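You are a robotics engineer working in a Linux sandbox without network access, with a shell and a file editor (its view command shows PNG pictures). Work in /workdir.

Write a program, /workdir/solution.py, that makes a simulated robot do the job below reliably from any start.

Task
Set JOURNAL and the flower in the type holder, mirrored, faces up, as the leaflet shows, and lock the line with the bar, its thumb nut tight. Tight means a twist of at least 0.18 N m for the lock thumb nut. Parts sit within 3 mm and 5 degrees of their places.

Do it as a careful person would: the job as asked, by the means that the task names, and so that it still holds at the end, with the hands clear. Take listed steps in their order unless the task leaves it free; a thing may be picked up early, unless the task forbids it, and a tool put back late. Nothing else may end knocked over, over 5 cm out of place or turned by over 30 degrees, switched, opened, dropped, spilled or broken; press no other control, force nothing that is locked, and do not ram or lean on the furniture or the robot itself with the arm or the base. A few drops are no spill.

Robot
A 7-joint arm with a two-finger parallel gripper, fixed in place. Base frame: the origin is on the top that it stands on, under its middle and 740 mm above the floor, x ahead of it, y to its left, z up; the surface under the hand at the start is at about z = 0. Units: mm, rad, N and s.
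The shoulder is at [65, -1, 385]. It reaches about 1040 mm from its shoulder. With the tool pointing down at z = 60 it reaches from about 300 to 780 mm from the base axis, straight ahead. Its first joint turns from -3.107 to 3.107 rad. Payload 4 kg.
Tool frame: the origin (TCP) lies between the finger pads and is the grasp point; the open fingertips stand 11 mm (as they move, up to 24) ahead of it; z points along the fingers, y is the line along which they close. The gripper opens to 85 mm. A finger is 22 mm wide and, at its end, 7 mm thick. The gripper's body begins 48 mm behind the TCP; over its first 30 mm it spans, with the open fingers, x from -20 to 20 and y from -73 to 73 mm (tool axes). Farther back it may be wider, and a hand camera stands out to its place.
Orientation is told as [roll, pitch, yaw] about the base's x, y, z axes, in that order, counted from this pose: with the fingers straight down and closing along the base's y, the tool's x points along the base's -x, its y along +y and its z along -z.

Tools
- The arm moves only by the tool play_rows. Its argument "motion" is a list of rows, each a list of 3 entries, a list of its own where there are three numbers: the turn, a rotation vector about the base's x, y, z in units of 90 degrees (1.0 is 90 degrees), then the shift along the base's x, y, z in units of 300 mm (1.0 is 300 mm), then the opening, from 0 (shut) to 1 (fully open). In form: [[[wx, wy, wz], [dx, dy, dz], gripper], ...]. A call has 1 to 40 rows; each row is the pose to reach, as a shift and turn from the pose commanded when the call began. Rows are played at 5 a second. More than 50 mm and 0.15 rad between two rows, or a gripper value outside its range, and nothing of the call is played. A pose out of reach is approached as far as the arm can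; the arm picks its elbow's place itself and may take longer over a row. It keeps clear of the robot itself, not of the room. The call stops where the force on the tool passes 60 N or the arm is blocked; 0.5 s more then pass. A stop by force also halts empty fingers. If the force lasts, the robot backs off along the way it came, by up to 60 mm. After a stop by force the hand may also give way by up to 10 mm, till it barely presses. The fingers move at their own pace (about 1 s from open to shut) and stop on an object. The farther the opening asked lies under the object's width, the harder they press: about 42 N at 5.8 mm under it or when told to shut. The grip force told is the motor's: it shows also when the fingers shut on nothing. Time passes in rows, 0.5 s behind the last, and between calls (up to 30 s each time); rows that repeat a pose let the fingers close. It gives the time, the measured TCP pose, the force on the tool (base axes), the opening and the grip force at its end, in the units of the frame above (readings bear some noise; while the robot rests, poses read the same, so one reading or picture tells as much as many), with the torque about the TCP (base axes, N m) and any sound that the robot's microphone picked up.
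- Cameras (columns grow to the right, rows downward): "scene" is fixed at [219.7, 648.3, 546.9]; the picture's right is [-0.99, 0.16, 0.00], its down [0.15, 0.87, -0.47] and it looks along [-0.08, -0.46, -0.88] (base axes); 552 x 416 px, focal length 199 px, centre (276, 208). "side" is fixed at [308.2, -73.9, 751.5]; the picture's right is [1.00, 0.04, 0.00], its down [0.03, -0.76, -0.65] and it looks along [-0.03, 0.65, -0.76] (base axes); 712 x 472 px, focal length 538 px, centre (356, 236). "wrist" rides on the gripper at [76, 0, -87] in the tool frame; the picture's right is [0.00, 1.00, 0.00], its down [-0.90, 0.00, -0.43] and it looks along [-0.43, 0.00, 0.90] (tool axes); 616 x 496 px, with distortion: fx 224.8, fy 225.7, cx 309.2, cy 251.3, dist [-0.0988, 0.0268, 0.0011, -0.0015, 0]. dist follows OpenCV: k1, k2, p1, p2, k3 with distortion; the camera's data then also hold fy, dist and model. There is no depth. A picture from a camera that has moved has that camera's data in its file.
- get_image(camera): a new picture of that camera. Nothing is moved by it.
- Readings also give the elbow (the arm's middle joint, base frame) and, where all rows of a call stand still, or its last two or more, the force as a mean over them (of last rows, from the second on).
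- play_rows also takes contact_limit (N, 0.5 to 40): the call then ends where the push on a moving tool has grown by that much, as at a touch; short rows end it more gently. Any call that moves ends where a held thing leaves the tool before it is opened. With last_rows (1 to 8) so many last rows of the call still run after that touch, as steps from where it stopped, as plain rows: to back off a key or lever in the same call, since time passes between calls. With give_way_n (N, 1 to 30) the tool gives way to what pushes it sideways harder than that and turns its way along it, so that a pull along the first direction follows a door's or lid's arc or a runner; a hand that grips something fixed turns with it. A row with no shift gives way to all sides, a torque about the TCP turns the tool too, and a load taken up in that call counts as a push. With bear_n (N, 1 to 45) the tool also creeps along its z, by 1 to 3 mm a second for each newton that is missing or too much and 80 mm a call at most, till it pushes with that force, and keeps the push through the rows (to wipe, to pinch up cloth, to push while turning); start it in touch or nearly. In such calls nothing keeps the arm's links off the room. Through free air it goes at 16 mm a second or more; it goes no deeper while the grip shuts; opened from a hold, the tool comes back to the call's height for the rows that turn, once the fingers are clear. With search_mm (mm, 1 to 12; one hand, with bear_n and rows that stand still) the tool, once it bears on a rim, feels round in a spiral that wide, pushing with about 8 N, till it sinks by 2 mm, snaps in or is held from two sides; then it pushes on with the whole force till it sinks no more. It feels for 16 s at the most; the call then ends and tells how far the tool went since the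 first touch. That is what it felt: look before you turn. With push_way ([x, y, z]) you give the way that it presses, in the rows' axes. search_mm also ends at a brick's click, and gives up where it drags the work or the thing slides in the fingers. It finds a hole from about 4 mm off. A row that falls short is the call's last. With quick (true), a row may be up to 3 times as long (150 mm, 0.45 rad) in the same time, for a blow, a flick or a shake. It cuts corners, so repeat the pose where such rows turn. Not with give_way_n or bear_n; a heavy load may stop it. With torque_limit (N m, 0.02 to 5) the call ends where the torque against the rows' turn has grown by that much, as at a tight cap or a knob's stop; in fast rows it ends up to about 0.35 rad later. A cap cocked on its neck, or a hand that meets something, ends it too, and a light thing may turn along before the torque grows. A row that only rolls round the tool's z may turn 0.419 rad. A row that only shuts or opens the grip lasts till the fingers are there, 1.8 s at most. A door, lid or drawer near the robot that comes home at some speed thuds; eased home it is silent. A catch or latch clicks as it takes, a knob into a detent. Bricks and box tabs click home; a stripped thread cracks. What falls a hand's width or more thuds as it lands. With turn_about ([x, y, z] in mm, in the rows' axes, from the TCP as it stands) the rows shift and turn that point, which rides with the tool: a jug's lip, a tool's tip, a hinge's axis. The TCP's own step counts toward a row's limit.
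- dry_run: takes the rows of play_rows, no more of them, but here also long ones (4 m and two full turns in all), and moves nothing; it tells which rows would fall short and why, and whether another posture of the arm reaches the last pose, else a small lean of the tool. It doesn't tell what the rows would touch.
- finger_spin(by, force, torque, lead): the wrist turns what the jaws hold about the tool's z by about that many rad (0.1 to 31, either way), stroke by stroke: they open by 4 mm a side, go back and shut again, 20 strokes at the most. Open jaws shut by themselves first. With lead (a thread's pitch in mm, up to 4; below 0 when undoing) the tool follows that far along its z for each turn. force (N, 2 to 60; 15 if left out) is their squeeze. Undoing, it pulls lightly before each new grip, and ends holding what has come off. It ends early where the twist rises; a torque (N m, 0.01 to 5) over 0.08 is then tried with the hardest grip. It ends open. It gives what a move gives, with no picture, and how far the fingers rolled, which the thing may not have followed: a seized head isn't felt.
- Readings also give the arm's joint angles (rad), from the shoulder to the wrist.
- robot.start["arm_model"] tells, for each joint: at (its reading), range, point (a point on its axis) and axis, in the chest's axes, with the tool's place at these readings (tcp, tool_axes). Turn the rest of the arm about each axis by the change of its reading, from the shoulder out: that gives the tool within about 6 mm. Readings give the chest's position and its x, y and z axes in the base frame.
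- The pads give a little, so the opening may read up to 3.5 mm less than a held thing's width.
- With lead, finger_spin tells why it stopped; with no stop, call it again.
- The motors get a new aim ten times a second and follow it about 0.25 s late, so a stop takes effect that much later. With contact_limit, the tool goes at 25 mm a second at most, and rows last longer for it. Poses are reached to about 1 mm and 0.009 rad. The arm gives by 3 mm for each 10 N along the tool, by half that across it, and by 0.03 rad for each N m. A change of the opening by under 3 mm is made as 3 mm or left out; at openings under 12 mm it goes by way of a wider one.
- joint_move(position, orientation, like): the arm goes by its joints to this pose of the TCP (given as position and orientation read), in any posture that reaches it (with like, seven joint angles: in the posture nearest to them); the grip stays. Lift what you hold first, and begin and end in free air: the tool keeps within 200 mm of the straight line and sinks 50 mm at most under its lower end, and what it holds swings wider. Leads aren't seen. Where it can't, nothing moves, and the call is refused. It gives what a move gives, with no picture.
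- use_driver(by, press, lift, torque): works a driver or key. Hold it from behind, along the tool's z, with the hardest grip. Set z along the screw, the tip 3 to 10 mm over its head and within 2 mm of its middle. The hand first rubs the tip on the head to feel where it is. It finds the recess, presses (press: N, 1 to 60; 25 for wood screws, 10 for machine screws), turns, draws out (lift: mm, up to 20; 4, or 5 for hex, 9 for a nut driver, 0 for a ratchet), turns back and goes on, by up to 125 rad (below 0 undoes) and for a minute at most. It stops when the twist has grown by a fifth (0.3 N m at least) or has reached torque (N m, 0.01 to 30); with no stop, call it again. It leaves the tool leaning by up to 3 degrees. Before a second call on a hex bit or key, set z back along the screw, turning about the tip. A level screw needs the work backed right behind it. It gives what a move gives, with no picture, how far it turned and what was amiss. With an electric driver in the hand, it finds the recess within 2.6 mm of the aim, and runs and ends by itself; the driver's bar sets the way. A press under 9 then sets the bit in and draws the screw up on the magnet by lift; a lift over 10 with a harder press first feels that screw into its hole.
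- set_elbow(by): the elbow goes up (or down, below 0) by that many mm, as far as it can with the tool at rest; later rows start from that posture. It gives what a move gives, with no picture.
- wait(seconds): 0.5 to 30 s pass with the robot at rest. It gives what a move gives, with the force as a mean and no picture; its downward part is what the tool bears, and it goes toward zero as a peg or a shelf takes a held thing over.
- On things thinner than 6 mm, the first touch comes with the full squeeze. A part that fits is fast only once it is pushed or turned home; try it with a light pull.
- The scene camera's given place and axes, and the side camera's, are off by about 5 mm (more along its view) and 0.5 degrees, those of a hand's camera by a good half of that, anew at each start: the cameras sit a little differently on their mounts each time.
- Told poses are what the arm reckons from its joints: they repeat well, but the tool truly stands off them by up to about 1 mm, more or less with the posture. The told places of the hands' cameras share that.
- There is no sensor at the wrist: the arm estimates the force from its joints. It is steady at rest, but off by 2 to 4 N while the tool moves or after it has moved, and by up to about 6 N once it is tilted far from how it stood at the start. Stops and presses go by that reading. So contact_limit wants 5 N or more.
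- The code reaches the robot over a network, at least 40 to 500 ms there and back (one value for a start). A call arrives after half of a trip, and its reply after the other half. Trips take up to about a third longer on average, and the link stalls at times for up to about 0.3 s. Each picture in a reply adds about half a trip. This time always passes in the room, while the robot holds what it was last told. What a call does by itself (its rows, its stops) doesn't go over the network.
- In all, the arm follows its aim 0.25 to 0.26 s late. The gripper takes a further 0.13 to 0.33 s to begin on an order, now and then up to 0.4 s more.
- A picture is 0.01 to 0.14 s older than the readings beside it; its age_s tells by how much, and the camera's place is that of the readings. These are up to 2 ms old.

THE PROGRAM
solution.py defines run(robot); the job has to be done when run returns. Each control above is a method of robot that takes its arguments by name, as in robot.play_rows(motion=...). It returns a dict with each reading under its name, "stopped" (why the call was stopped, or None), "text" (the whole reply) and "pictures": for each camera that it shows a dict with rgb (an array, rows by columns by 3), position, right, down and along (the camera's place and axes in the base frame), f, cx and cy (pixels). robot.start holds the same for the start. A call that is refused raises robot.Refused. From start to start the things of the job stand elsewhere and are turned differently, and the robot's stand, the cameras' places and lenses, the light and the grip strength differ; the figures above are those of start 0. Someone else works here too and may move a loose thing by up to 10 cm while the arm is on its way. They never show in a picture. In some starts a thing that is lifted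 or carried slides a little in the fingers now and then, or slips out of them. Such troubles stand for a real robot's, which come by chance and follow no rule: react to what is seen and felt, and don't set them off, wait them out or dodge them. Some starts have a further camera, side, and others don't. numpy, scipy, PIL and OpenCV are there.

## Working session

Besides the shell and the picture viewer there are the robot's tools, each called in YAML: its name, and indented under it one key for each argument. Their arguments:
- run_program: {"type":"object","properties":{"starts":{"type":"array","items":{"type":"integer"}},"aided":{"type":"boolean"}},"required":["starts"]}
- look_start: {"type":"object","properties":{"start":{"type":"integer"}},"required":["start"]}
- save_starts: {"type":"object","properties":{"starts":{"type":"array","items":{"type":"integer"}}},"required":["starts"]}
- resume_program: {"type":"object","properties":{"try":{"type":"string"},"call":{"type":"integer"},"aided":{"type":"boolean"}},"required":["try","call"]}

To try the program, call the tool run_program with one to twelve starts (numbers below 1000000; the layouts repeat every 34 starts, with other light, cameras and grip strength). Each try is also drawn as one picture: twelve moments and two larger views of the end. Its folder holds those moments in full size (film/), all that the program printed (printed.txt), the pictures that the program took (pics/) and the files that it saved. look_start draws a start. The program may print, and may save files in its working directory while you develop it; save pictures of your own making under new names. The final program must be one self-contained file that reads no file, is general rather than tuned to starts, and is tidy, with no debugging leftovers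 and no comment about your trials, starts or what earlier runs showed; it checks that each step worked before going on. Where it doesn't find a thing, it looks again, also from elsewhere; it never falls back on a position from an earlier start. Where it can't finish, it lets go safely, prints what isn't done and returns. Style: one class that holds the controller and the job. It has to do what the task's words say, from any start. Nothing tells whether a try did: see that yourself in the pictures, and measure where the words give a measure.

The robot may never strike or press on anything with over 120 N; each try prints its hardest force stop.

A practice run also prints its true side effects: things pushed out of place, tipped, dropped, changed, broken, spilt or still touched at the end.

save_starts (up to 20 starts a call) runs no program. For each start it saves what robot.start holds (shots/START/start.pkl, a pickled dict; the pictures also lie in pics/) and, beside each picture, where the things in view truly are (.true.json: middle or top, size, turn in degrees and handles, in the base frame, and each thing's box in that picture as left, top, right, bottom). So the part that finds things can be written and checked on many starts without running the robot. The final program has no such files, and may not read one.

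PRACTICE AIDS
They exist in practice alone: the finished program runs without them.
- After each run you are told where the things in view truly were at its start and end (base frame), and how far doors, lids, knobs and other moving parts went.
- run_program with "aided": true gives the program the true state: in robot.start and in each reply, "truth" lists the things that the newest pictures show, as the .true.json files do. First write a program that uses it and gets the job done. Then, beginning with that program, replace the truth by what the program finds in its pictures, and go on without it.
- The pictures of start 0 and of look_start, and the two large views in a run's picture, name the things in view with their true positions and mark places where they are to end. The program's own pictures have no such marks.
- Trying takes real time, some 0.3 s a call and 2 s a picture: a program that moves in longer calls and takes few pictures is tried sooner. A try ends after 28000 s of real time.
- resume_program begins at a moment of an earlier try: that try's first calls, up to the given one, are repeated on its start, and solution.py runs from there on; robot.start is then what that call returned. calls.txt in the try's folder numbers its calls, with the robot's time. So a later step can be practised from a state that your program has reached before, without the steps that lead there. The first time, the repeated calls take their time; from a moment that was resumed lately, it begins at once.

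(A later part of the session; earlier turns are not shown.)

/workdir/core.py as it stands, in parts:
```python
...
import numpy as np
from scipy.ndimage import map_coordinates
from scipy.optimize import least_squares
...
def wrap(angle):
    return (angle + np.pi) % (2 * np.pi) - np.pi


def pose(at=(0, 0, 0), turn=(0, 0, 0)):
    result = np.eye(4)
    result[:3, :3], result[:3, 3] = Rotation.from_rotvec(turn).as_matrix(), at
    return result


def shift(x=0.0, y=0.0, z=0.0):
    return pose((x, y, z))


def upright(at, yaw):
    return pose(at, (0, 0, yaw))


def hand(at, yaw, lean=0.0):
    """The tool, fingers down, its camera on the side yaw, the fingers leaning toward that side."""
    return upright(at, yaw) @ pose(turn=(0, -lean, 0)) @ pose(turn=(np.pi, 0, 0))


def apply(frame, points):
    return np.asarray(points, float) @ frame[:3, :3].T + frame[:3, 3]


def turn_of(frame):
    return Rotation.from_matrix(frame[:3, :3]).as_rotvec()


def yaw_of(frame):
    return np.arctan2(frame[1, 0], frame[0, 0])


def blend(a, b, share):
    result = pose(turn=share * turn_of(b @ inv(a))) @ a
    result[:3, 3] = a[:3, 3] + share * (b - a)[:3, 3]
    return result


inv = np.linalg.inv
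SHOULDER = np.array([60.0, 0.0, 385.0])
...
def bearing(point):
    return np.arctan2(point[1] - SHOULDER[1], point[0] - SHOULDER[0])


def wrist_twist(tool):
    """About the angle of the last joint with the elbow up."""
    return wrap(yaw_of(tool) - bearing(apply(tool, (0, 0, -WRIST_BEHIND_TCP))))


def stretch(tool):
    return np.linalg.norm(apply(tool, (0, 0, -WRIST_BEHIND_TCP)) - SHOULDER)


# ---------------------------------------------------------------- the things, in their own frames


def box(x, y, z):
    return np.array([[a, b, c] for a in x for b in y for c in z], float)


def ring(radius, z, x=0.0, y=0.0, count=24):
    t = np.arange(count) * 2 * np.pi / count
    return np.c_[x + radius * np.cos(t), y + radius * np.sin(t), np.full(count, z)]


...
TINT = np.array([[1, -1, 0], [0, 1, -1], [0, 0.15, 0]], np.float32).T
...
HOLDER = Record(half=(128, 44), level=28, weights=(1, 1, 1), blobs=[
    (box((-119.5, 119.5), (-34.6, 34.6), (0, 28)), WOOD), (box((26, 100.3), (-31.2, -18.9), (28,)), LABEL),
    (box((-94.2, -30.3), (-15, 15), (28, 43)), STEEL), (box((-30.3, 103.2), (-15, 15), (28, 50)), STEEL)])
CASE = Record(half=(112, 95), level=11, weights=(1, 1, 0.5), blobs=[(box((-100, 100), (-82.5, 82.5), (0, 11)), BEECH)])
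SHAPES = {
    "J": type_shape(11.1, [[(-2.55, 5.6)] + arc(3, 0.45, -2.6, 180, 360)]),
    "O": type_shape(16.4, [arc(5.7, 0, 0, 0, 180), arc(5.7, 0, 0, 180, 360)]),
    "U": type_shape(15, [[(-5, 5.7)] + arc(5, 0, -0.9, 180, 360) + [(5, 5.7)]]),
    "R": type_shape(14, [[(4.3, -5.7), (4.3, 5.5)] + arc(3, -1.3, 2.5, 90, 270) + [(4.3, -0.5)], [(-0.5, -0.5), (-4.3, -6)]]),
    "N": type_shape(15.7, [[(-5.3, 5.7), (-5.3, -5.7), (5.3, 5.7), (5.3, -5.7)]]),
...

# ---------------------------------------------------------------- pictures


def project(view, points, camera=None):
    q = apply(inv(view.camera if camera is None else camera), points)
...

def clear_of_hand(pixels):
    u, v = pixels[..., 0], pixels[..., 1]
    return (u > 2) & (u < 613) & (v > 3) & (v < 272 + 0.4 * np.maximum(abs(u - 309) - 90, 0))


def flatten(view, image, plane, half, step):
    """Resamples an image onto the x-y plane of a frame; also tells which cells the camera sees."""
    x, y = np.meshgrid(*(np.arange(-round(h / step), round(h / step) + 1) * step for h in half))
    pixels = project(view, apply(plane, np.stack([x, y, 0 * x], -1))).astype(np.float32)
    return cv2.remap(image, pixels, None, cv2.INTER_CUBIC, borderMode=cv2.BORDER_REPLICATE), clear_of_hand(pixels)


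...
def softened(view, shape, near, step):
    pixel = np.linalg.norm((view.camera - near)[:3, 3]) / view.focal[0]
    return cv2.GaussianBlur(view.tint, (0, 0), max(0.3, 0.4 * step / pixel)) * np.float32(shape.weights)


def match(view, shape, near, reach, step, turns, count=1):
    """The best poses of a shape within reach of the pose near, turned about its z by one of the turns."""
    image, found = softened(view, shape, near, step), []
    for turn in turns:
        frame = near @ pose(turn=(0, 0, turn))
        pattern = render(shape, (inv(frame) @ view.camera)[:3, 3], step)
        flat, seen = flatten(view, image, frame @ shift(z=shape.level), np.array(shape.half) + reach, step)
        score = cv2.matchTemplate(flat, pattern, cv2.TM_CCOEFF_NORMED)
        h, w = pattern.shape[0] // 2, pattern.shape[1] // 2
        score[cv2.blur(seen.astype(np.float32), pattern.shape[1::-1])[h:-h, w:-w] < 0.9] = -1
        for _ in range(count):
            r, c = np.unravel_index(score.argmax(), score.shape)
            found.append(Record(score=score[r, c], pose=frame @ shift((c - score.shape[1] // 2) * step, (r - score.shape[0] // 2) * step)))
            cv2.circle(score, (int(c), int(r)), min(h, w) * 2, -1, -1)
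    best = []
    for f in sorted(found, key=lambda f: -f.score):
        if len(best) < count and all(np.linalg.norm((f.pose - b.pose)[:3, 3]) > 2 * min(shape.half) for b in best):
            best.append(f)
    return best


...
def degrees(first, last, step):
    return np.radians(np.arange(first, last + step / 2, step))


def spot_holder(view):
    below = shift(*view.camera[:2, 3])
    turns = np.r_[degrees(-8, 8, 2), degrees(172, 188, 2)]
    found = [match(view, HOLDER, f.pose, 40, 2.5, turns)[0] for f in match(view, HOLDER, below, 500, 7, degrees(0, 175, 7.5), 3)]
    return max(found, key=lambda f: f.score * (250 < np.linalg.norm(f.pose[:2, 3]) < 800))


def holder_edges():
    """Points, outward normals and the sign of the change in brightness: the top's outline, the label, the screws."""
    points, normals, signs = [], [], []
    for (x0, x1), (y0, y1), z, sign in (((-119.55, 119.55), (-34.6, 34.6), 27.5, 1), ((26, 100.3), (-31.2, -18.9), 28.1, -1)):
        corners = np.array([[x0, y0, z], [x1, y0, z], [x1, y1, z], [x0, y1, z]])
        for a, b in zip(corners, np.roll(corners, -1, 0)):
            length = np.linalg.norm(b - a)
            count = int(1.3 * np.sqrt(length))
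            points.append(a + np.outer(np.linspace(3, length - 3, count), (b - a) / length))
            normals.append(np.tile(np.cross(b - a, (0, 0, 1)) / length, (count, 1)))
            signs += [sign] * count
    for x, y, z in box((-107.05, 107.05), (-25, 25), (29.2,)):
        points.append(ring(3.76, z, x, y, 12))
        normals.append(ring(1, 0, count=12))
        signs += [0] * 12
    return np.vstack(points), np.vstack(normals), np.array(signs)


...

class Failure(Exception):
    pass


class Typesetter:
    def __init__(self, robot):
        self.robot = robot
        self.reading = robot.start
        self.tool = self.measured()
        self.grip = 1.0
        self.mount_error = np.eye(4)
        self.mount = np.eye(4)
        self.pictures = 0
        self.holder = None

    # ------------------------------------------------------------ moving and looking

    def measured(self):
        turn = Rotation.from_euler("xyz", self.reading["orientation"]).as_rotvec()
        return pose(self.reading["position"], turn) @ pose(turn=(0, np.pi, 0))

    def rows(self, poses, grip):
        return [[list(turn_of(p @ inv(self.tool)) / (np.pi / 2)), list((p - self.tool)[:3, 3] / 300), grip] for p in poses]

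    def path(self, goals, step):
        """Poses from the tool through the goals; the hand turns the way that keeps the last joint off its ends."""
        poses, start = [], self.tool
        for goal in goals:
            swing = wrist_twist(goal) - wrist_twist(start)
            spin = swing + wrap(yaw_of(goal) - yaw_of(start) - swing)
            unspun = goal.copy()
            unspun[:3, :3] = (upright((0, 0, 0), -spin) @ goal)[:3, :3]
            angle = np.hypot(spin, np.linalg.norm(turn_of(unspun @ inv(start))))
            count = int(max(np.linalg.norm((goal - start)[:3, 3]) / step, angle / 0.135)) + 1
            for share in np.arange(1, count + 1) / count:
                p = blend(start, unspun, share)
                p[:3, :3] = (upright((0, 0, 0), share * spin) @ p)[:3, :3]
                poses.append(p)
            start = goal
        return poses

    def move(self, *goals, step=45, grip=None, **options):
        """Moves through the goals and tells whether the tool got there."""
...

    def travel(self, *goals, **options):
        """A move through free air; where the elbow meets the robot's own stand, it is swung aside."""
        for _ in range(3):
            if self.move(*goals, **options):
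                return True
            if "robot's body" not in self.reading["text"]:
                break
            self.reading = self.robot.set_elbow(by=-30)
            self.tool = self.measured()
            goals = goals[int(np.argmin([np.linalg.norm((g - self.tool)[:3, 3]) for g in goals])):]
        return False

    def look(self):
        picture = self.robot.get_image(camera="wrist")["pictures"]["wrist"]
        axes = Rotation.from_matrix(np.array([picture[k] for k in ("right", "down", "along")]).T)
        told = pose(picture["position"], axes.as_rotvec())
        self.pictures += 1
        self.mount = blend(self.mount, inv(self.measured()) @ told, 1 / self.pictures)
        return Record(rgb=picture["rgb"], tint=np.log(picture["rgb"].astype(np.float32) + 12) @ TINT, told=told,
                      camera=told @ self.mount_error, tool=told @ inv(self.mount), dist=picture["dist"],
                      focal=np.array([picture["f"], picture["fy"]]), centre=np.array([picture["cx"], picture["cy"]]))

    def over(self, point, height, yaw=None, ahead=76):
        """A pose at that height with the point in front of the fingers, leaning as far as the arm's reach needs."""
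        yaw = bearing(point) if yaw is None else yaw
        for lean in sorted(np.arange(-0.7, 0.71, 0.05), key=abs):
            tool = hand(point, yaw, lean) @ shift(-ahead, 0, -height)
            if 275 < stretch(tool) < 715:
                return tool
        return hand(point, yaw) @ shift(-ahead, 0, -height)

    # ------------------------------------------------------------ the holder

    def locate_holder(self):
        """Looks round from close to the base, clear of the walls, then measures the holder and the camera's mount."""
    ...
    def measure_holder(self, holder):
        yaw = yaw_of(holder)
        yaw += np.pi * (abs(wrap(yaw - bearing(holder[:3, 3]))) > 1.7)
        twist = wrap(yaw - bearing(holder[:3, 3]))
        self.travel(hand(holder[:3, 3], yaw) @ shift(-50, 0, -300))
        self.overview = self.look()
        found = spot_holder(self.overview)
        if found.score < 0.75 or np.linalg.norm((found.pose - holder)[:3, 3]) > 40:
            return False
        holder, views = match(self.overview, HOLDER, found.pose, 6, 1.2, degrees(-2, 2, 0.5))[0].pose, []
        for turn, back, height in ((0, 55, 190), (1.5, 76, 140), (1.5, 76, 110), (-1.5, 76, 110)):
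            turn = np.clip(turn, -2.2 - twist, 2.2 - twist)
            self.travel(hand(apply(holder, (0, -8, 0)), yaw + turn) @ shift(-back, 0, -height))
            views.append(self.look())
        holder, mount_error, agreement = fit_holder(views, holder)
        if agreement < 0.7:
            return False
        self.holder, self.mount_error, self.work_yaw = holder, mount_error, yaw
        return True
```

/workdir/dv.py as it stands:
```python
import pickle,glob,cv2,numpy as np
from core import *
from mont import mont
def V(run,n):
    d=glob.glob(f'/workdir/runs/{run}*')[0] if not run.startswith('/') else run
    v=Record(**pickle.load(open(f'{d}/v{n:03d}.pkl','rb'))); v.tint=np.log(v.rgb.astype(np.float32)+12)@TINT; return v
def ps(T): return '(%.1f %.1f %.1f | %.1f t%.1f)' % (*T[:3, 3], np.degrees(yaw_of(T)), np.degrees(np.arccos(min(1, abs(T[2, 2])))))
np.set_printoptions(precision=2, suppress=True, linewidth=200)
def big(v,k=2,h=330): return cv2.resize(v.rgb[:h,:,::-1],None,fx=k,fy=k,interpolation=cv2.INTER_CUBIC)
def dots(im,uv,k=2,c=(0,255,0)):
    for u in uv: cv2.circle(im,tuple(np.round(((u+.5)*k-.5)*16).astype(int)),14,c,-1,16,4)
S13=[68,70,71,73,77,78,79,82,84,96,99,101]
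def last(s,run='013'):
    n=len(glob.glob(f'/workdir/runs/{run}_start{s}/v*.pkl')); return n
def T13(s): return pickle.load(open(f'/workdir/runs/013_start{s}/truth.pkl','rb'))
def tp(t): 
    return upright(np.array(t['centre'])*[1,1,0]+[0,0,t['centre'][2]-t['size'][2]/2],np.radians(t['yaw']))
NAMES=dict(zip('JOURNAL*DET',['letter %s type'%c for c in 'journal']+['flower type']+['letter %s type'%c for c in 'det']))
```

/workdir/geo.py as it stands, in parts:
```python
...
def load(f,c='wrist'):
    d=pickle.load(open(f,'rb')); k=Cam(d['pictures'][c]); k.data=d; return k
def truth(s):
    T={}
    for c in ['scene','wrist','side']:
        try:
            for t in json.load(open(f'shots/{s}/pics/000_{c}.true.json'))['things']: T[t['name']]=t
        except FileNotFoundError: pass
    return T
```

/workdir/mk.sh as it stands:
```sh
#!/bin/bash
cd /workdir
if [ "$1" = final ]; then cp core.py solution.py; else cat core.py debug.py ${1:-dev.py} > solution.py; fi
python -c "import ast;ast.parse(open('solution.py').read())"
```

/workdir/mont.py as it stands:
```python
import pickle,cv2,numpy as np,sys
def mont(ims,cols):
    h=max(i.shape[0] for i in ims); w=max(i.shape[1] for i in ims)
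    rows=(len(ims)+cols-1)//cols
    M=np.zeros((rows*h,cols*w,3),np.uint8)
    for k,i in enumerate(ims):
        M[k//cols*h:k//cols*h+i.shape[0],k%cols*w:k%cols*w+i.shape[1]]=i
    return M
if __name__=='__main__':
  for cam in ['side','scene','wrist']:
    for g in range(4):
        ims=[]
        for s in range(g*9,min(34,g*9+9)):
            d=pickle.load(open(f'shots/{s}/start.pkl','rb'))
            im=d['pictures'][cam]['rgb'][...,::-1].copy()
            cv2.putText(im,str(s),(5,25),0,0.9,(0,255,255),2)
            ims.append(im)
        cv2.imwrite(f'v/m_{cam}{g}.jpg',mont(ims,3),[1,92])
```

View /workdir/v/a.png

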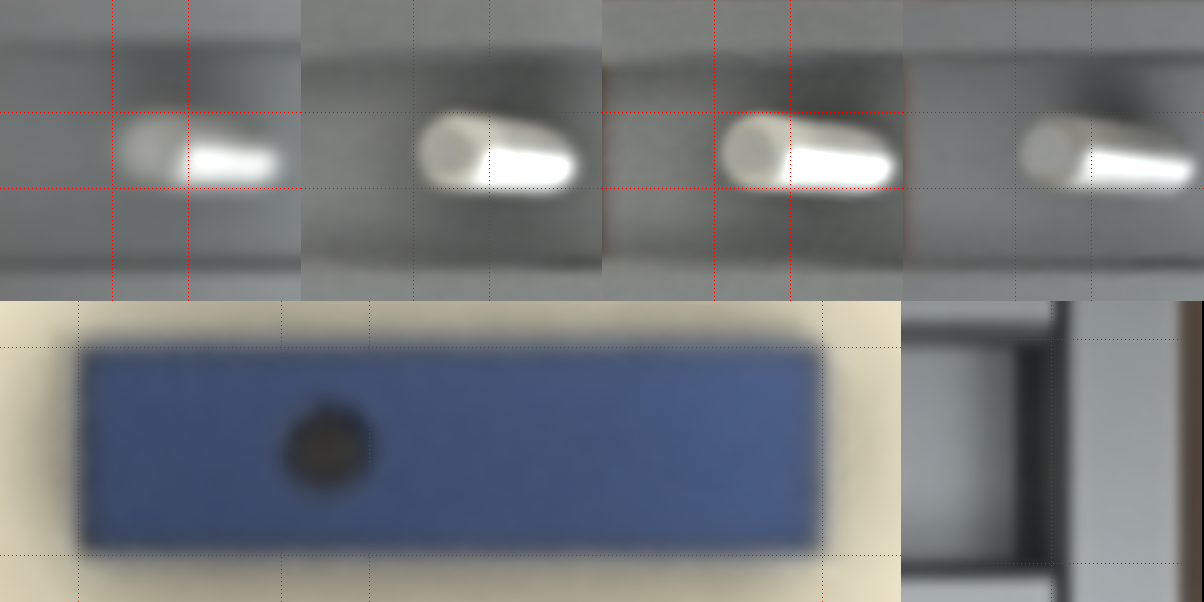

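```bash
cd /workdir && cat > t9.py <<'E'
from dv import *
d=pickle.load(open('shots/0/start.pkl','rb'))
print([ (j['range']) for j in d['arm_model']['joints']] if 'joints' in d['arm_model'] else d['arm_model'])
ims=[]
for s in S13:
    n=last(s); H=V(f'013_start{s}',n).holder
    bare=np.zeros((181,181),bool); seenall=bare.copy()
    for k in (n-10,n-2):
        v=V(f'013_start{s}',k)
        flat,seen=flatten(v,cv2.GaussianBlur(v.tint,(0,0),1.5),H,(450,450),5)
        if k==n-10: tab=np.median(flat[90-16:90+17,90-32:90+33][np.r_[0:5,28:33]].reshape(-1,3),0)
        bare|=seen&(abs(flat-tab)[...,:2].max(-1)<0.035); seenall|=seen
    ims.append(cv2.resize(np.dstack([(bare*160+seenall*90).astype(np.uint8)]*3)[::-1],None,fx=2,fy=2,interpolation=0))
cv2.imwrite('v/a.png',mont(ims,4))
E
python t9.py; grep -n "leaves\|held" -r runs/00[56]*/log.txt runs/00[56]*/printed.txt 2>/dev/null | head -5
```

```text
{'at': [1.34757, 0.41818, -0.08395, 1.6242, 0.03875, 1.09834, 1.69908], 'range': [[-3.05433, 3.05433], [-2.19911, 2.19911], [-3.05433, 3.05433], [0.03491, 2.53073], [-3.05433, 3.05433], [-2.04204, 2.04204], [-3.05433, 3.05433]], 'point': [[60.0, 0.0, -128.3], [65.2, -1.2, 0.0], [90.4, 80.7, 192.3], [103.0, 164.9, 384.8], [120.6, 350.2, 290.6], [132.6, 443.8, 242.6], [132.5, 444.3, 75.2]], 'axis': [[0.0, 0.0, 1.0], [-0.9752, 0.2213, 0.0], [-0.0899, -0.396, -0.9139], [-0.9887, 0.1458, 0.0341], [-0.1148, -0.8842, 0.4528], [-0.9917, 0.1285, -0.0004], [-0.0008, -0.0025, 1.0]], 'slides': [False, False, False, False, False, False, False], 'tcp': [132.6, 444.7, -66.9], 'tool_axes': [[-1.0, 0.0005, -0.0007], [0.0005, 1.0, 0.0025], [0.0008, 0.0025, -1.0]]}
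```

View /workdir/v/a.png

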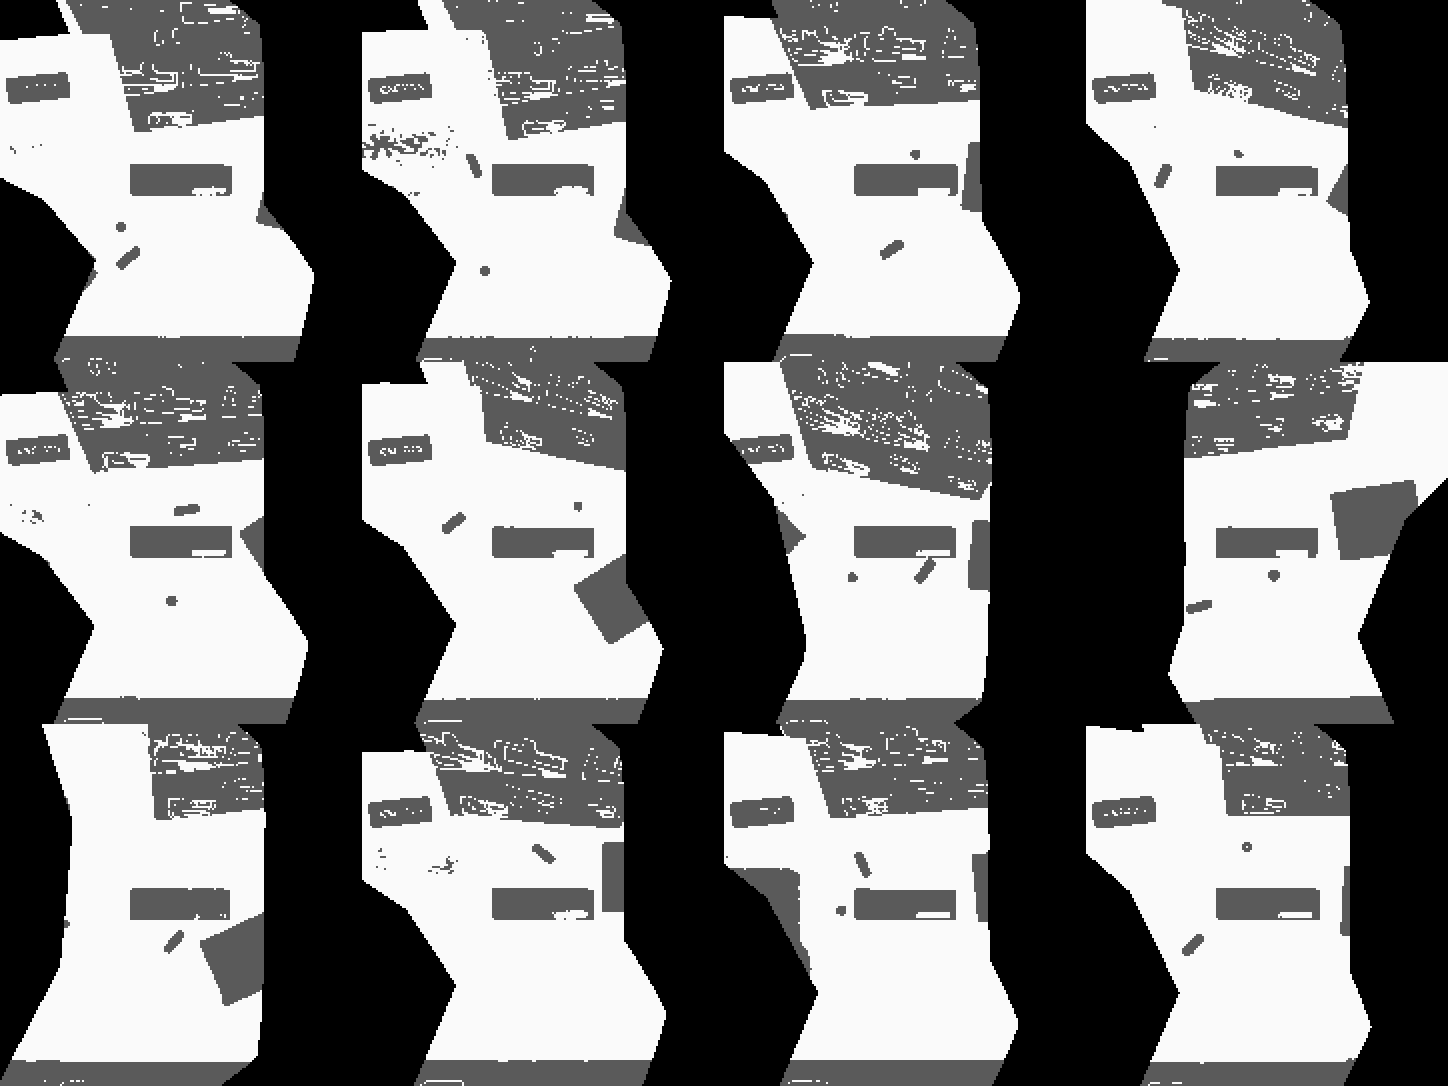

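```bash
cd /workdir && cp core.py core_v1.py && python - <<'E'
s=open('core.py').read()
s=s.replace("from scipy.ndimage import map_coordinates","from scipy.ndimage import binary_opening, distance_transform_edt, map_coordinates")
# ---- strain
s=s.replace('''# ---------------------------------------------------------------- the things, in their own frames
''','''def strain(tool):
    """A cost that grows toward the ends of the arm's reach and of the last joint's range."""
    twist, far = abs(wrist_twist(tool)), stretch(tool)
    return 0.04 * twist ** 2 + 0.05 * max(0, far - 712, 280 - far) + 10 * (twist > 2.75 or not 250 < far < 730)


# ---------------------------------------------------------------- the things, in their own frames
''')
s=s.replace('''}

# ---------------------------------------------------------------- pictures
''','''}
NUT_FACE = Record(half=(8, 8), level=12, weights=(0, 0, 1), blobs=[(ring(3.1, 12), (0, 0, -0.2))])
LINE = ["J", "O", "U", "R", "N", "A", "L", "flower"]
TYPES = LINE + ["D", "E", "T"]
SYMMETRY = {"O": np.pi / 2, "N": np.pi, "flower": np.pi}
FLOOR, STUD, STUD_TOP = 40, -70.2, 60
SEATS = {name: shift(x, 0, FLOOR) for name, x in zip(LINE + ["bar"], (87.1, 73.2, 57.4, 42.9, 27.9, 11.1, -3.6, -19.1, STUD + 9.9))}
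SEATS["nut"] = shift(STUD, 0, FLOOR + 9)
HOLDER_BOXES = [(0, (119.5, 34.6, 28)), (36.5, (66.8, 15, 50)), (-62.2, (32, 15, 43))]
CASE_BOXES = [(0, 0, (100, 82.5, 5)), (97, 0, (3, 82.5, 11)), (-97, 0, (3, 82.5, 11)), (0, 79.5, (100, 3, 11)), (0, -79.5, (100, 3, 11))]
ROBOT_BASE = [(shift(12.5, 45), (102.5, 175, 100))]
MAP_REACH, MAP_STEP = 1000, 5
CARRY_HEIGHT = 80
HOVER = shift(-25, 0, -75)

# ---------------------------------------------------------------- grasps


def tip_reach(opening):
    return np.interp(opening, (0, 25, 35, 60, 85), (24, 23.6, 22.8, 18.6, 11))


def hand_points(opening):
    """Points all over the outside of the hand, in the tool's frame."""
    y, tip, across = opening / 2, tip_reach(opening), np.linspace(-11, 11, 5)
    fingers = [box(across, (y, y + 4, y + 7), (tip,)), box(across, (y, y + 13), tip - np.array([9, 18, 27])),
               box((-15, 0, 15), (y + 20,), (tip - 35,)), box((-18, 0, 18), (min(y + 32, 70), min(y + 43, 73)), (tip - 50, tip - 75))]
    fingers = np.vstack(fingers)
    return np.vstack([fingers, fingers * [1, -1, 1], box((-55, -20, 40, 70, 100), (-40, 0, 40), (-82, -125))])


def overhang(name, tool):
    """How far the fingers stand out beyond the face of a type that is to meet its neighbour."""
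    return apply(tool, box((-11, 11), (0,), (12, 24)))[:, 0].max() - SHAPES[name].size[0] / 2


def grasps(name):
    """Ways to take an upright part, in its own frame; with those that fit it can go straight into the holder."""
    length, width, _ = SHAPES[name].size
    height = {"bar": 4, "nut": 3}.get(name, 12.5)
    for turn in degrees(0, 359, {"bar": 90, "nut": 15}.get(name, 180))[:{"bar": 4, "nut": 24}.get(name, 2)]:
        span = length if name == "bar" and abs(np.sin(turn)) > 0.5 else width
        for lean in 0.05 * np.arange(-14, 15):
            tool, slight = hand((0, 0, 0), 0, lean), abs(lean) < 0.16
            tips = apply(tool, box((-11, 11), (0,), (tip_reach(span),)))
            low = tips[tips[:, 2].argmin()]
            x = -tips[:, 0].mean() if slight else -low[0] - 4 * np.sign(lean)
            tool = upright((0, 0, 0), turn) @ shift(x, 0, height - low[2]) @ tool
            if slight and name in LINE[1:]:
                tool = shift(-overhang(name, tool) - 1) @ tool
            fits = {"bar": slight and span == width, "nut": lean == 0}.get(name, True)
            yield Record(tool=tool, lean=lean, span=span, fits=fits)


# ---------------------------------------------------------------- pictures
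''')
s=s.replace('''def clear_of_hand(pixels):
    u, v = pixels[..., 0], pixels[..., 1]
    return (u > 2) & (u < 613) & (v > 3) & (v < 272 + 0.4 * np.maximum(abs(u - 309) - 90, 0))''','''def clear_of_hand(view, pixels):
    u, v = pixels[..., 0], pixels[..., 1]
    return (u > 2) & (u < 613) & (v > 3) & (v < view.last_row + 0.4 * np.maximum(abs(u - 309) - 90, 0))''')
s=s.replace("clear_of_hand(pixels)","clear_of_hand(view, pixels)")
s=s.replace('''def holder_edges():''','''def spot_types(view, near):
    """The types that stand round the point near: name and pose, the surest first."""
    found = []
    for name in TYPES:
        for f in match(view, SHAPES[name], near, 150, 0.9, degrees(0, 345, 15), 2):
            f = refine([view], SHAPES[name], f.pose, (3, 3, 0, 0, 0, 0.3), 0.8)
            found.append((f.score, name, f.pose))
    types = {}
    for score, name, place in sorted(found, key=lambda f: -f[0]):
        if score > 0.72 and name not in types and all(distance(place, other) > 10 for other in types.values()):
            types[name] = place
    return types


def holder_edges():''')
s=s.replace('''def blend(a, b, share):''','''def distance(a, b):
    return np.linalg.norm((a - b)[:3, 3])


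def raised(frame, by):
    return shift(z=by) @ frame


def blend(a, b, share):''')
s=s.replace("np.linalg.norm((view.camera - near)[:3, 3])","distance(view.camera, near)").replace("np.linalg.norm((f.pose - b.pose)[:3, 3])","distance(f.pose, b.pose)").replace("np.linalg.norm((goal - start)[:3, 3])","distance(goal, start)").replace("np.linalg.norm((found.pose - holder)[:3, 3])","distance(found.pose, holder)")
s=s.replace('''        self.holder = None

''','''        self.holder = self.case = self.held = None
        self.places = {}
        self.done = []
        self.bare = np.zeros((2 * MAP_REACH // MAP_STEP + 1,) * 2, bool)
        self.seen = self.bare.copy()

''')
old=s[s.index("    def travel(self"):s.index("    def over(self")]
new='''    def travel(self, *goals, **options):
        """A move through free air; where the elbow meets the robot's own stand, it is swung aside."""
        for _ in range(3):
            if self.move(*goals, **options) or distance(self.tool, goals[-1]) < 2:
                return True
            if "robot's body" not in self.reading["text"]:
                break
            self.reading = self.robot.set_elbow(by=-30)
            self.tool = self.measured()
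            goals = goals[int(np.argmin([distance(g, self.tool) for g in goals])):]
        return False

    def feel(self, goal, step=3):
        """A slow move that ends at a touch; tells whether there was one."""
        return not self.move(goal, step=step, contact_limit=6.5)

    def set_grip(self, opening):
        self.move(self.tool, grip=min(opening / 85, 1))

    def reachable(self, *goals):
        poses = self.path(goals, 60)
        return "every row is in reach" in self.robot.dry_run(motion=self.rows(poses[::-(len(poses) // 40 + 1)][::-1], self.grip))["text"]

    def look(self, between_fingers=False):
        picture = self.robot.get_image(camera="wrist")["pictures"]["wrist"]
        axes = Rotation.from_matrix(np.array([picture[k] for k in ("right", "down", "along")]).T)
        told = pose(picture["position"], axes.as_rotvec())
        self.pictures += 1
        self.mount = blend(self.mount, inv(self.measured()) @ told, 1 / self.pictures)
        return Record(rgb=picture["rgb"], tint=np.log(picture["rgb"].astype(np.float32) + 12) @ TINT, told=told,
                      camera=self.tool @ self.mount @ self.mount_error, last_row=400 if between_fingers else 272, dist=picture["dist"],
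                      focal=np.array([picture["f"], picture["fy"]]), centre=np.array([picture["cx"], picture["cy"]]))

'''
s=s.replace(old,new)
s=s.replace('''        self.overview = self.look()
        found = spot_holder(self.overview)''','''        overview = self.look()
        found = spot_holder(overview)''').replace("match(self.overview, HOLDER","match(overview, HOLDER")
s=s.replace('''        self.holder, self.mount_error, self.work_yaw = holder, mount_error, yaw
        return True
''','''        self.holder, self.mount_error, self.work_yaw = holder, mount_error, yaw
        overview.camera = overview.told @ mount_error
        beside = flatten(overview, overview.tint, holder, (160, 80), 5)[0]
        self.table = np.median(beside[np.r_[:5, -5:0]], (0, 1))
        self.take_stock(overview)
        return True

    # ------------------------------------------------------------ what lies where

    def level(self, place):
        """The height of what a thing at that place stands on."""
        x, y, _ = abs((inv(self.holder) @ place)[:3, 3])
        if x < 119.5 and y < 34.6:
            return self.holder[2, 3] + (FLOOR if x < 94 and y < 9 else 28)
        return 5 * (self.case is not None and all(abs((inv(self.case) @ place)[:2, 3]) < (100, 82.5)))

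    def note(self, name, place):
        """Keeps a part's place; a type that looks the same when turned is taken to stand as it did, or as the others do."""
        yaw = yaw_of(place)
        if name in SYMMETRY:
            like = self.places.get(name, next((self.places[n] for n in "DET" if n in self.places), self.holder))
            yaw += SYMMETRY[name] * np.round(wrap(yaw_of(like) - yaw) / SYMMETRY[name])
        self.places[name] = upright(place[:3, 3], yaw)

    def take_stock(self, view):
        """Notes the bare table in a view from high up, and the bar and the nut if they are still missing."""
        flat, seen = flatten(view, cv2.GaussianBlur(view.tint, (0, 0), 1.5), np.eye(4), (MAP_REACH,) * 2, MAP_STEP)
        self.seen |= seen
        self.bare |= binary_opening(seen & (abs(flat - self.table)[..., :2].max(-1) < 0.035), np.ones((5, 5)))
        for name, turns in (("bar", degrees(0, 170, 10)), ("nut", [0])):
            if name not in self.places:
                found = match(view, SHAPES[name], shift(*view.camera[:2, 3]), 420, 2, turns)[0]
                if found.score > 0.82:
                    self.note(name, found.pose)

    def look_for_case(self):
        for turn in (0, 0.9, -0.9, 2, -2):
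            centre = self.holder @ upright((0, 0, 0), turn) @ shift(250)
            toward = wrap(yaw_of(centre) - self.work_yaw)
            if abs(toward) < 1.5:
                self.travel(hand(apply(centre, (-150, 0, 290)), yaw_of(centre), 0.3))
            else:
                self.travel(hand(apply(centre, (-150, 0, 290)), yaw_of(centre) + np.pi))
            view = self.look()
            self.take_stock(view)
            found = match(view, CASE, centre @ shift(z=-centre[2, 3]), 250, 5, degrees(0, 175, 5))[0]
            if found.score > 0.75:
                self.case = refine([view], CASE, found.pose, (5, 5, 0, 0, 0, 0.1), 2).pose
                return

    def search(self, name):
        """Looks for a part round its last place, then all over the work area."""
        last = self.places.get(name)
        self.travel(raised(self.tool, max(0, 150 - self.tool[2, 3])))
        if name in LINE:
            self.look_for_case()
        inward = SHOULDER + 300 * (self.holder[:3, 3] - SHOULDER) * [1, 1, 0] / np.linalg.norm((self.holder[:3, 3] - SHOULDER)[:2])
        points = [self.case if name in LINE else None, last, shift(*inward), self.holder @ shift(60), self.holder @ shift(-100, -130)]
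        for turn in (0, 1.2, -1.2):
            for point in (p[:3, 3] * [1, 1, 0] for p in points if p is not None):
                tool = self.over(point, 175 if name in LINE else 240, bearing(point) + turn, 35)
                if not self.reachable(tool) or not self.travel(tool):
                    continue
                view = self.look()
                if name in LINE:
                    self.take_stock(view)
                    types = spot_types(view, shift(*point[:2], self.level(shift(*point))))
                    for other in sorted(types, key=lambda n: n in SYMMETRY):
                        if other == name or other not in self.done:
                            self.note(other, types[other])
                    if name in types:
                        return
                else:
                    self.places.pop(name, None)
                    self.take_stock(view)
                    if name in self.places:
                        return
        raise Failure(f"the {name} was not found")

    def sight(self, name):
        """Measures a part that should lie just below the hand; tells whether it does."""
        view, shape, near = self.look(between_fingers=True), SHAPES[name], self.places[name].copy()
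        near[2, 3] = self.level(near)
        if name == "nut" and distance(near, self.holder @ SEATS[name]) < 15:
            near[2, 3], shape = (self.holder @ SEATS[name])[2, 3], NUT_FACE
        found = match(view, shape, near, 14, 0.7, [0] if name == "nut" else degrees(-24, 24, 8))[0]
        ways = [found.pose @ upright((0, 0, 0), turn) for turn in ((0, np.pi) if name == "bar" else (0,))]
        found = max((refine([view], shape, way, (3, 3, 0, 0, 0, 0.3 * (name != "nut"))) for way in ways), key=lambda f: f.score)
        if found.score > 0.72:
            self.note(name, found.pose)
        return found.score > 0.72

    def seated(self, name):
        off = inv(self.holder @ SEATS[name]) @ self.places[name]
        return np.linalg.norm(off[:3, 3]) < 1.3 and (name == "nut" or abs(yaw_of(off)) < 0.07)

    # ------------------------------------------------------------ planning

    def obstacles(self, but):
        """Boxes (frame, half sizes) round all that is known to stand on the table."""
        boxes = ROBOT_BASE + [(self.holder @ shift(x), half) for x, half in HOLDER_BOXES]
        boxes += [(self.case @ shift(x, y), half) for x, y, half in CASE_BOXES if self.case is not None]
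        return boxes + [(place, np.multiply(SHAPES[name].size, (0.5, 0.5, 1))) for name, place in self.places.items() if name != but]

    def crowding(self, name):
        """A function that rates how near the hand comes to other things; unknown ones are taken to rise steeply."""
        boxes = [(inv(frame), half) for frame, half in self.obstacles(name)]
        known = np.zeros(self.bare.shape, np.uint8)
        for frame, (x, y, _) in self.obstacles(None):
            corners = apply(frame, box((-x - 20, x + 20), (-y - 20, y + 20), (0,)))
            cv2.fillConvexPoly(known, cv2.convexHull(self.cells(corners)), 1)
        unknown = binary_opening(self.seen & ~self.bare & (known == 0), np.ones((5, 5)))
        heights = 2 * MAP_STEP * (distance_transform_edt(unknown) - distance_transform_edt(~unknown) + 2)

        def rate(tool, opening):
            points = apply(tool, hand_points(opening))
            gaps = np.array([np.linalg.norm(np.maximum(abs(apply(frame, points)) - half, 0), axis=1).min() for frame, half in boxes])
            column, row = self.cells(points).T
            return (0.04 * np.maximum(6 - gaps, 0) ** 2 + 5 * (gaps < 0.3)).sum() + 0.04 * max(0, (heights[row, column] - points[:, 2]).max())

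        return rate

    @staticmethod
    def cells(points):
        return np.round((np.clip(points[:, :2], -MAP_REACH, MAP_REACH) + MAP_REACH) / MAP_STEP).astype(np.int32)

    def plan(self, name, failed):
        """The easiest grasp that the arm can reach, other than those that failed."""
        place, crowding, options = self.places[name], self.crowding(name), []
        for grasp in grasps(name):
            tool = place @ grasp.tool
            in_holder = 0 if name == "nut" else strain(self.holder @ SEATS[name] @ grasp.tool)
            grasp.fits = grasp.fits and in_holder < 2
            cost = 2 * abs(grasp.lean) + strain(tool) + strain(tool @ HOVER) + (in_holder if grasp.fits else 1.5)
            if cost < 10:
                cost += sum(np.linalg.norm(turn_of(tool @ inv(other))) < 0.2 and distance(tool, other) < 20 for other in failed)
                options.append((cost + crowding(tool, grasp.span + 16), grasp))
        options = [grasp for _, grasp in sorted(options, key=lambda option: option[0])]
        if not options:
            raise Failure(f"the {name} is out of reach")
        return next((g for g in options[:40] if self.reachable(place @ g.tool @ HOVER, place @ g.tool)), options[0])

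    def free_spot(self, name):
        """A pose on bare table, near the held part, from which it can be taken with the hand upright."""
        now = self.tool @ self.held
        room = MAP_STEP * distance_transform_edt(self.bare)
        y, x = np.indices(room.shape) * MAP_STEP - MAP_REACH
        for other, place in self.places.items():
            if other != name:
                room = np.minimum(room, np.hypot(x - place[0, 3], y - place[1, 3]) - 30)
        cost = np.hypot(x - now[0, 3], y - now[1, 3]) + 8 * np.maximum(90 - room, 0) + 10 * np.maximum(abs(np.hypot(x - SHOULDER[0], y) - 450) - 80, 0)
        at = (x.flat[cost.argmin()], y.flat[cost.argmin()], 0)
        handy = bearing(at) + yaw_of(self.holder) - self.work_yaw
        spots = [upright(at, handy + turn) for turn in degrees(-180, 165, 15)]
        return min(spots, key=lambda s: strain(s @ inv(self.held)) + 0.15 * (name != "nut") * wrap(yaw_of(s) - handy) ** 2)

    # ------------------------------------------------------------ handling

    def pick(self, name, grasp):
        """Takes the part below the hand; tells whether it is held."""
        tool = self.places[name] @ grasp.tool
        if not self.feel(tool @ shift(z=-40), 20) and not self.feel(tool, 5):
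            self.set_grip(0)
            if -3.5 < self.reading["opening"] - grasp.span < 1.5:
                self.held, self.span = inv(grasp.tool), grasp.span
                return True
            self.set_grip(grasp.span + 16)
        self.move(self.tool @ shift(z=-70))
        return False

    def put(self, place):
        """The pose of the tool that brings the held part to a place."""
        return place @ inv(self.held)

    def carry(self, place, height=CARRY_HEIGHT):
        """Lifts the held part clear and takes it above a place, down to that height."""
        lift = max(0, CARRY_HEIGHT - (self.tool @ self.held)[2, 3])
        above = [raised(self.put(place), z - place[2, 3]) for z in (CARRY_HEIGHT, height)]
        arrived = self.travel(raised(self.tool, lift), *above, step=30)
        self.check_hold()
        if not arrived:
            raise Failure("the way to the holder is blocked")

    def check_hold(self):
        if self.reading["opening"] < self.span - 5:
            raise Slip

    def gauge(self, name, level=None):
        """Measures how the part sits in the fingers; level is the height of its foot, where a touch has told that."""
        view, shape, near = self.look(between_fingers=True), NUT_FACE if name == "nut" else SHAPES[name], self.tool @ self.held
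        near[2, 3] = near[2, 3] if level is None else level
        found = refine([view], shape, match(view, shape, near, 8, 0.5, [0])[0].pose, (3, 1, 0, 0, 0, 0), 0.4)
        if found.score > 0.6:
            self.held = inv(self.tool) @ found.pose

    def lower(self, name, place):
        """Lowers the held part at a place until it touches; gives how far above the place it stopped."""
        self.feel(raised(self.put(place), -3))
        self.check_hold()
        return (self.tool @ self.held)[2, 3] - place[2, 3]

    def let_go(self, name):
        self.note(name, self.tool @ self.held)
        self.set_grip(self.span + 10)
        self.held = None
        self.move(self.tool @ shift(z=-25), raised(self.tool @ shift(z=-25), 50))

    def stage(self, name):
        """Puts the held part down where it can be taken in a better way."""
        spot = self.free_spot(name)
        self.carry(spot, 25)
        self.lower(name, spot)
        self.let_go(name)

    def set_type(self, name):
        """Stands the held type in the channel and slides it up to the line, as far as the fingers allow."""
        seat = self.holder @ SEATS[name]

        def short():
            out = overhang(name, inv(self.held))
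            return out + 0.7 if out > 0.2 and name != LINE[0] else 0

        if distance(self.tool @ self.held, seat) > 30 or abs((inv(seat) @ self.tool @ self.held)[1, 3]) > 2:
            self.carry(seat @ shift(-short() - 8), 70)
            self.gauge(name)
            for side in (0, 1.5, -1.5):
                entry = seat @ shift(-short() - 8, side)
                self.move(raised(self.put(entry), 16))
                if self.lower(name, entry) < 7:
                    break
        self.gauge(name, seat[2, 3])
        self.feel(raised(self.put(seat @ shift(-short())), 0.3), 2)
        self.check_hold()
        self.let_go(name)

    def set_bar(self):
        """Lowers the held bar over the stud."""
        seat = self.holder @ SEATS["bar"]
        self.carry(seat, STUD_TOP + 7)
        self.gauge("bar")
        for off in ((0, 0), (0, 0), (1, 0), (-1, 0), (0, 1), (0, -1)):
            self.move(raised(self.put(seat @ shift(*off)), STUD_TOP + 5 - FLOOR))
            if self.lower("bar", seat @ shift(*off)) < 6:
                break
            self.gauge("bar", self.holder[2, 3] + STUD_TOP)
        self.let_go("bar")

    def set_nut(self):
        """Brings the held nut onto the tip of the stud and screws it down."""
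        self.held = self.held @ upright((0, 0, 0), yaw_of(self.tool) - yaw_of(self.tool @ self.held))
        tip = upright(apply(self.holder, (STUD, 0, STUD_TOP)), self.work_yaw)
        self.carry(tip, STUD_TOP + 9)
        self.gauge("nut")
        for _ in range(3):
            self.move(raised(self.put(tip), 4))
            self.lower("nut", tip)
            self.gauge("nut", tip[2, 3])
            if distance(self.tool @ self.held, tip) < 0.7:
                break
        self.screw(self.tool)

    def screw(self, tool):
        self.held = None
        for _ in range(10):
            self.reading = self.robot.finger_spin(by=12.6, force=15, torque=0.3, lead=1.25)
            self.tool, self.grip = self.measured(), min(self.reading["opening"] / 85, 1)
            self.tight = "rose to the torque" in (self.reading["stopped"] or "")
            if self.tight:
                break
            self.move(hand((*tool[:2, 3], max(self.tool[2, 3], FLOOR + 9 + 3 + 23.6)), yaw_of(tool)), grip=0.5)
        self.places["nut"] = self.holder @ SEATS["nut"]
        self.set_grip(42)
        self.move(raised(self.tool, 75))

    # ------------------------------------------------------------ the job

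    def set_part(self, name):
        """Looks at a part and handles it, until it is seen in its seat."""
        failed = []
        for _ in range(12):
            if name not in self.places:
                self.search(name)
            expected, grasp = self.places[name], self.plan(name, failed)
            if not self.travel(expected @ grasp.tool @ HOVER, grip=(grasp.span + 16) / 85):
                failed.append(expected @ grasp.tool)
                continue
            if not self.sight(name):
                self.search(name)
                continue
            if self.seated(name):
                return
            if distance(expected, self.places[name]) > 6 or abs(yaw_of(inv(expected) @ self.places[name])) > 0.2:
                continue
            if not self.pick(name, grasp):
                failed.append(expected @ grasp.tool)
                continue
            try:
                if not grasp.fits:
                    self.stage(name)
                elif name == "bar":
                    self.set_bar()
                elif name == "nut":
                    self.set_nut()
                else:
                    self.set_type(name)
            except Slip:
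                self.places[name], self.held = upright(self.tool[:3, 3], yaw_of(self.tool @ self.held)), None
                self.search(name)
        raise Failure(f"the {name} could not be seated")

    def run(self):
        try:
            self.locate_holder()
            for name in LINE + ["bar", "nut"]:
                self.set_part(name)
                self.done.append(name)
        except Failure as failure:
            print(f"Not finished: {failure}. Not in place: {', '.join(n for n in SEATS if n not in self.done)}.")
        self.travel(raised(self.tool, max(0, 220 - self.tool[2, 3])))


def run(robot):
    Typesetter(robot).run()
''')
s=s.replace('''class Typesetter:''','''class Slip(Exception):
    """The part has left the fingers."""


class Typesetter:''')
s=s.replace('''class Failure(Exception):
    pass''','''class Failure(Exception):
    """The job cannot go on."""''')
open('core.py','w').write(s)
E
cat > debug.py <<'E'


# ======== debug appendix
import pickle, builtins, time, inspect, traceback
np.set_printoptions(precision=2, suppress=True, linewidth=200)
def log(*a):
    with open("log.txt", "a") as f: builtins.print(*a, file=f)
def ps(T): return '(%.1f %.1f %.1f|%.1f t%.1f)' % (*T[:3, 3], np.degrees(yaw_of(T)), np.degrees(np.arccos(min(1, abs(T[2, 2])))))
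TN = {n: 'letter %s type' % n.lower() for n in 'JOURNALDET'}; TN.update(flower='flower type', bar='lock bar', nut='lock thumb nut')
class Spy:
    def __init__(s, r): s.r = r; s.start = r.start; s.Refused = r.Refused; s.n = 0; s.truth = {}; s.pic = 0; s.job = None
    def __getattr__(s, name):
        f = getattr(s.r, name)
        def g(**kw):
            r = f(**kw); s.n += 1
            who = '<'.join([x.function for x in inspect.stack(0)[1:6] if x.function not in ('move', 'look', 'run', '<module>', 'w', 'dlook', '<genexpr>', 'set_part')][:2])
            for t in r.get('truth') or []: s.truth[t['name']] = t
            if name == 'get_image':
                s.pic += 1; s.raw = r; log(s.n, 'pic', s.pic, who)
            elif name == 'dry_run':
                if 'every row is in reach' not in r['text']: log(s.n, 'dry', r['text'][:200].replace('\n', ' '))
            else:
                ex = [l[:200] for l in r['text'].split('\n') if l.split(':')[0] not in ('time_s','position','orientation','wrist_force','torque','opening','gripper_force','joint angles','elbow','chest position','chest axes',"joints allow a turn about the tool's z of",'stops so far','mean force')]
                e = ''
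                if name == 'play_rows': e = 'e' + str(np.round(np.array(r['position']) - s.job.tool[:3, 3] - 300 * np.array(kw['motion'][-1][1]), 1))
                log(s.n, '%.0fs' % r['time_s'], name if name != 'play_rows' else '', who, r['position'], e, 'F', r['wrist_force'], 'o', r['opening'], r['gripper_force'], 'j7 %.1f' % r['joint angles'][6], ex or '')
            return r
        return g
_look = Typesetter.look
def dlook(self, *a, **k):
    v = _look(self, *a, **k); d = {k: x for k, x in vars(v).items() if k != 'tint'}; d['truth'] = self.robot.raw.get('truth')
    d.update(holder=self.holder, tool=self.tool, held=self.held, places=dict(self.places), case=self.case, mount=self.mount, mount_error=self.mount_error, table=getattr(self, 'table', None), part=getattr(self, 'part', None), who=inspect.stack(0)[1].function)
    pickle.dump(d, open('v%03d.pkl' % self.robot.pic, 'wb')); return v
Typesetter.look = dlook
_fit = fit_holder
def fit_holder(views, holder):
    r = _fit(views, holder); log('FIT', ps(r[0]), 'mount', r[1][:3, 3], turn_of(r[1]) * 1000, 'agree %.2f' % r[2]); return r
_refine = refine
LAST = []
def refine(*a, **k):
    r = _refine(*a, **k); LAST.append(round(float(r.score), 2)); return r
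def tru(self, name):
    t = {t['name']: t for t in self.robot.raw.get('truth') or []}.get(TN[name])
    if not t: return ''
    return 'TRUE ' + ps(inv(self.holder) @ upright(np.array(t['centre'][:2] + [t['foot_top_z'][0]]), np.radians(t['yaw']))) + ' tilt %s' % t['tilt']
def wrapm(name, after):
    f = getattr(Typesetter, name)
    def w(self, *a, **k):
        LAST.clear()
        if name == 'set_part': self.part = a[0]; log('=====', a[0])
        r = f(self, *a, **k); log('  ', name.upper(), *after(self, r, *a)); return r
    setattr(Typesetter, name, w)
wrapm('sight', lambda s, r, n, *a: (n, r, LAST[:], ps(inv(s.holder) @ s.places[n]), tru(s, n)))
wrapm('gauge', lambda s, r, n, *a: (n, LAST[:], ps(inv(s.holder) @ s.tool @ s.held), 'held', s.held[:3, 3], tru(s, n)))
wrapm('plan', lambda s, r, n, *a: (n, 'lean %.2f turn %.0f' % (r.lean, np.degrees(yaw_of(r.tool))), 'fits' if r.fits else 'STAGE'))
wrapm('search', lambda s, r, n: (n, ps(inv(s.holder) @ s.places[n]), list(s.places)))
wrapm('look_for_case', lambda s, r: (s.case is not None and ps(inv(s.holder) @ s.case), LAST[:]))
wrapm('lower', lambda s, r, *a: ('%.1f' % r,))
wrapm('set_part', lambda s, r, n: (n, 'done'))
def run(robot):
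    s = Spy(robot); s.job = Typesetter(s)
    try: s.job.run()
    except Exception: log(traceback.format_exc()); print('CRASH', traceback.format_exc()[-300:])
    log('END', s.job.done, 'cpu %.0f' % time.process_time())
E
: > dev.py; sed -i 's/^    v=Record(\*\*pickle.load(open(f.{d}\/v{n:03d}.pkl.,.rb.)));/&  v.last_row=getattr(v,"last_row",272);/' dv.py; ./mk.sh; python -c "
from core import *
for n in ['J','O','bar','nut']: print(n,len(list(grasps(n))))
g=[g for g in grasps('O') if g.lean==0][0]; print(g.tool.round(2), overhang('O',g.tool))"
```

```text
J 58
O 58
bar 116
nut 696
[[ 1.    0.    0.   -3.8 ]
 [ 0.   -1.   -0.    0.  ]
 [ 0.    0.   -1.   36.23]
 [ 0.    0.    0.    1.  ]] -1.0
```

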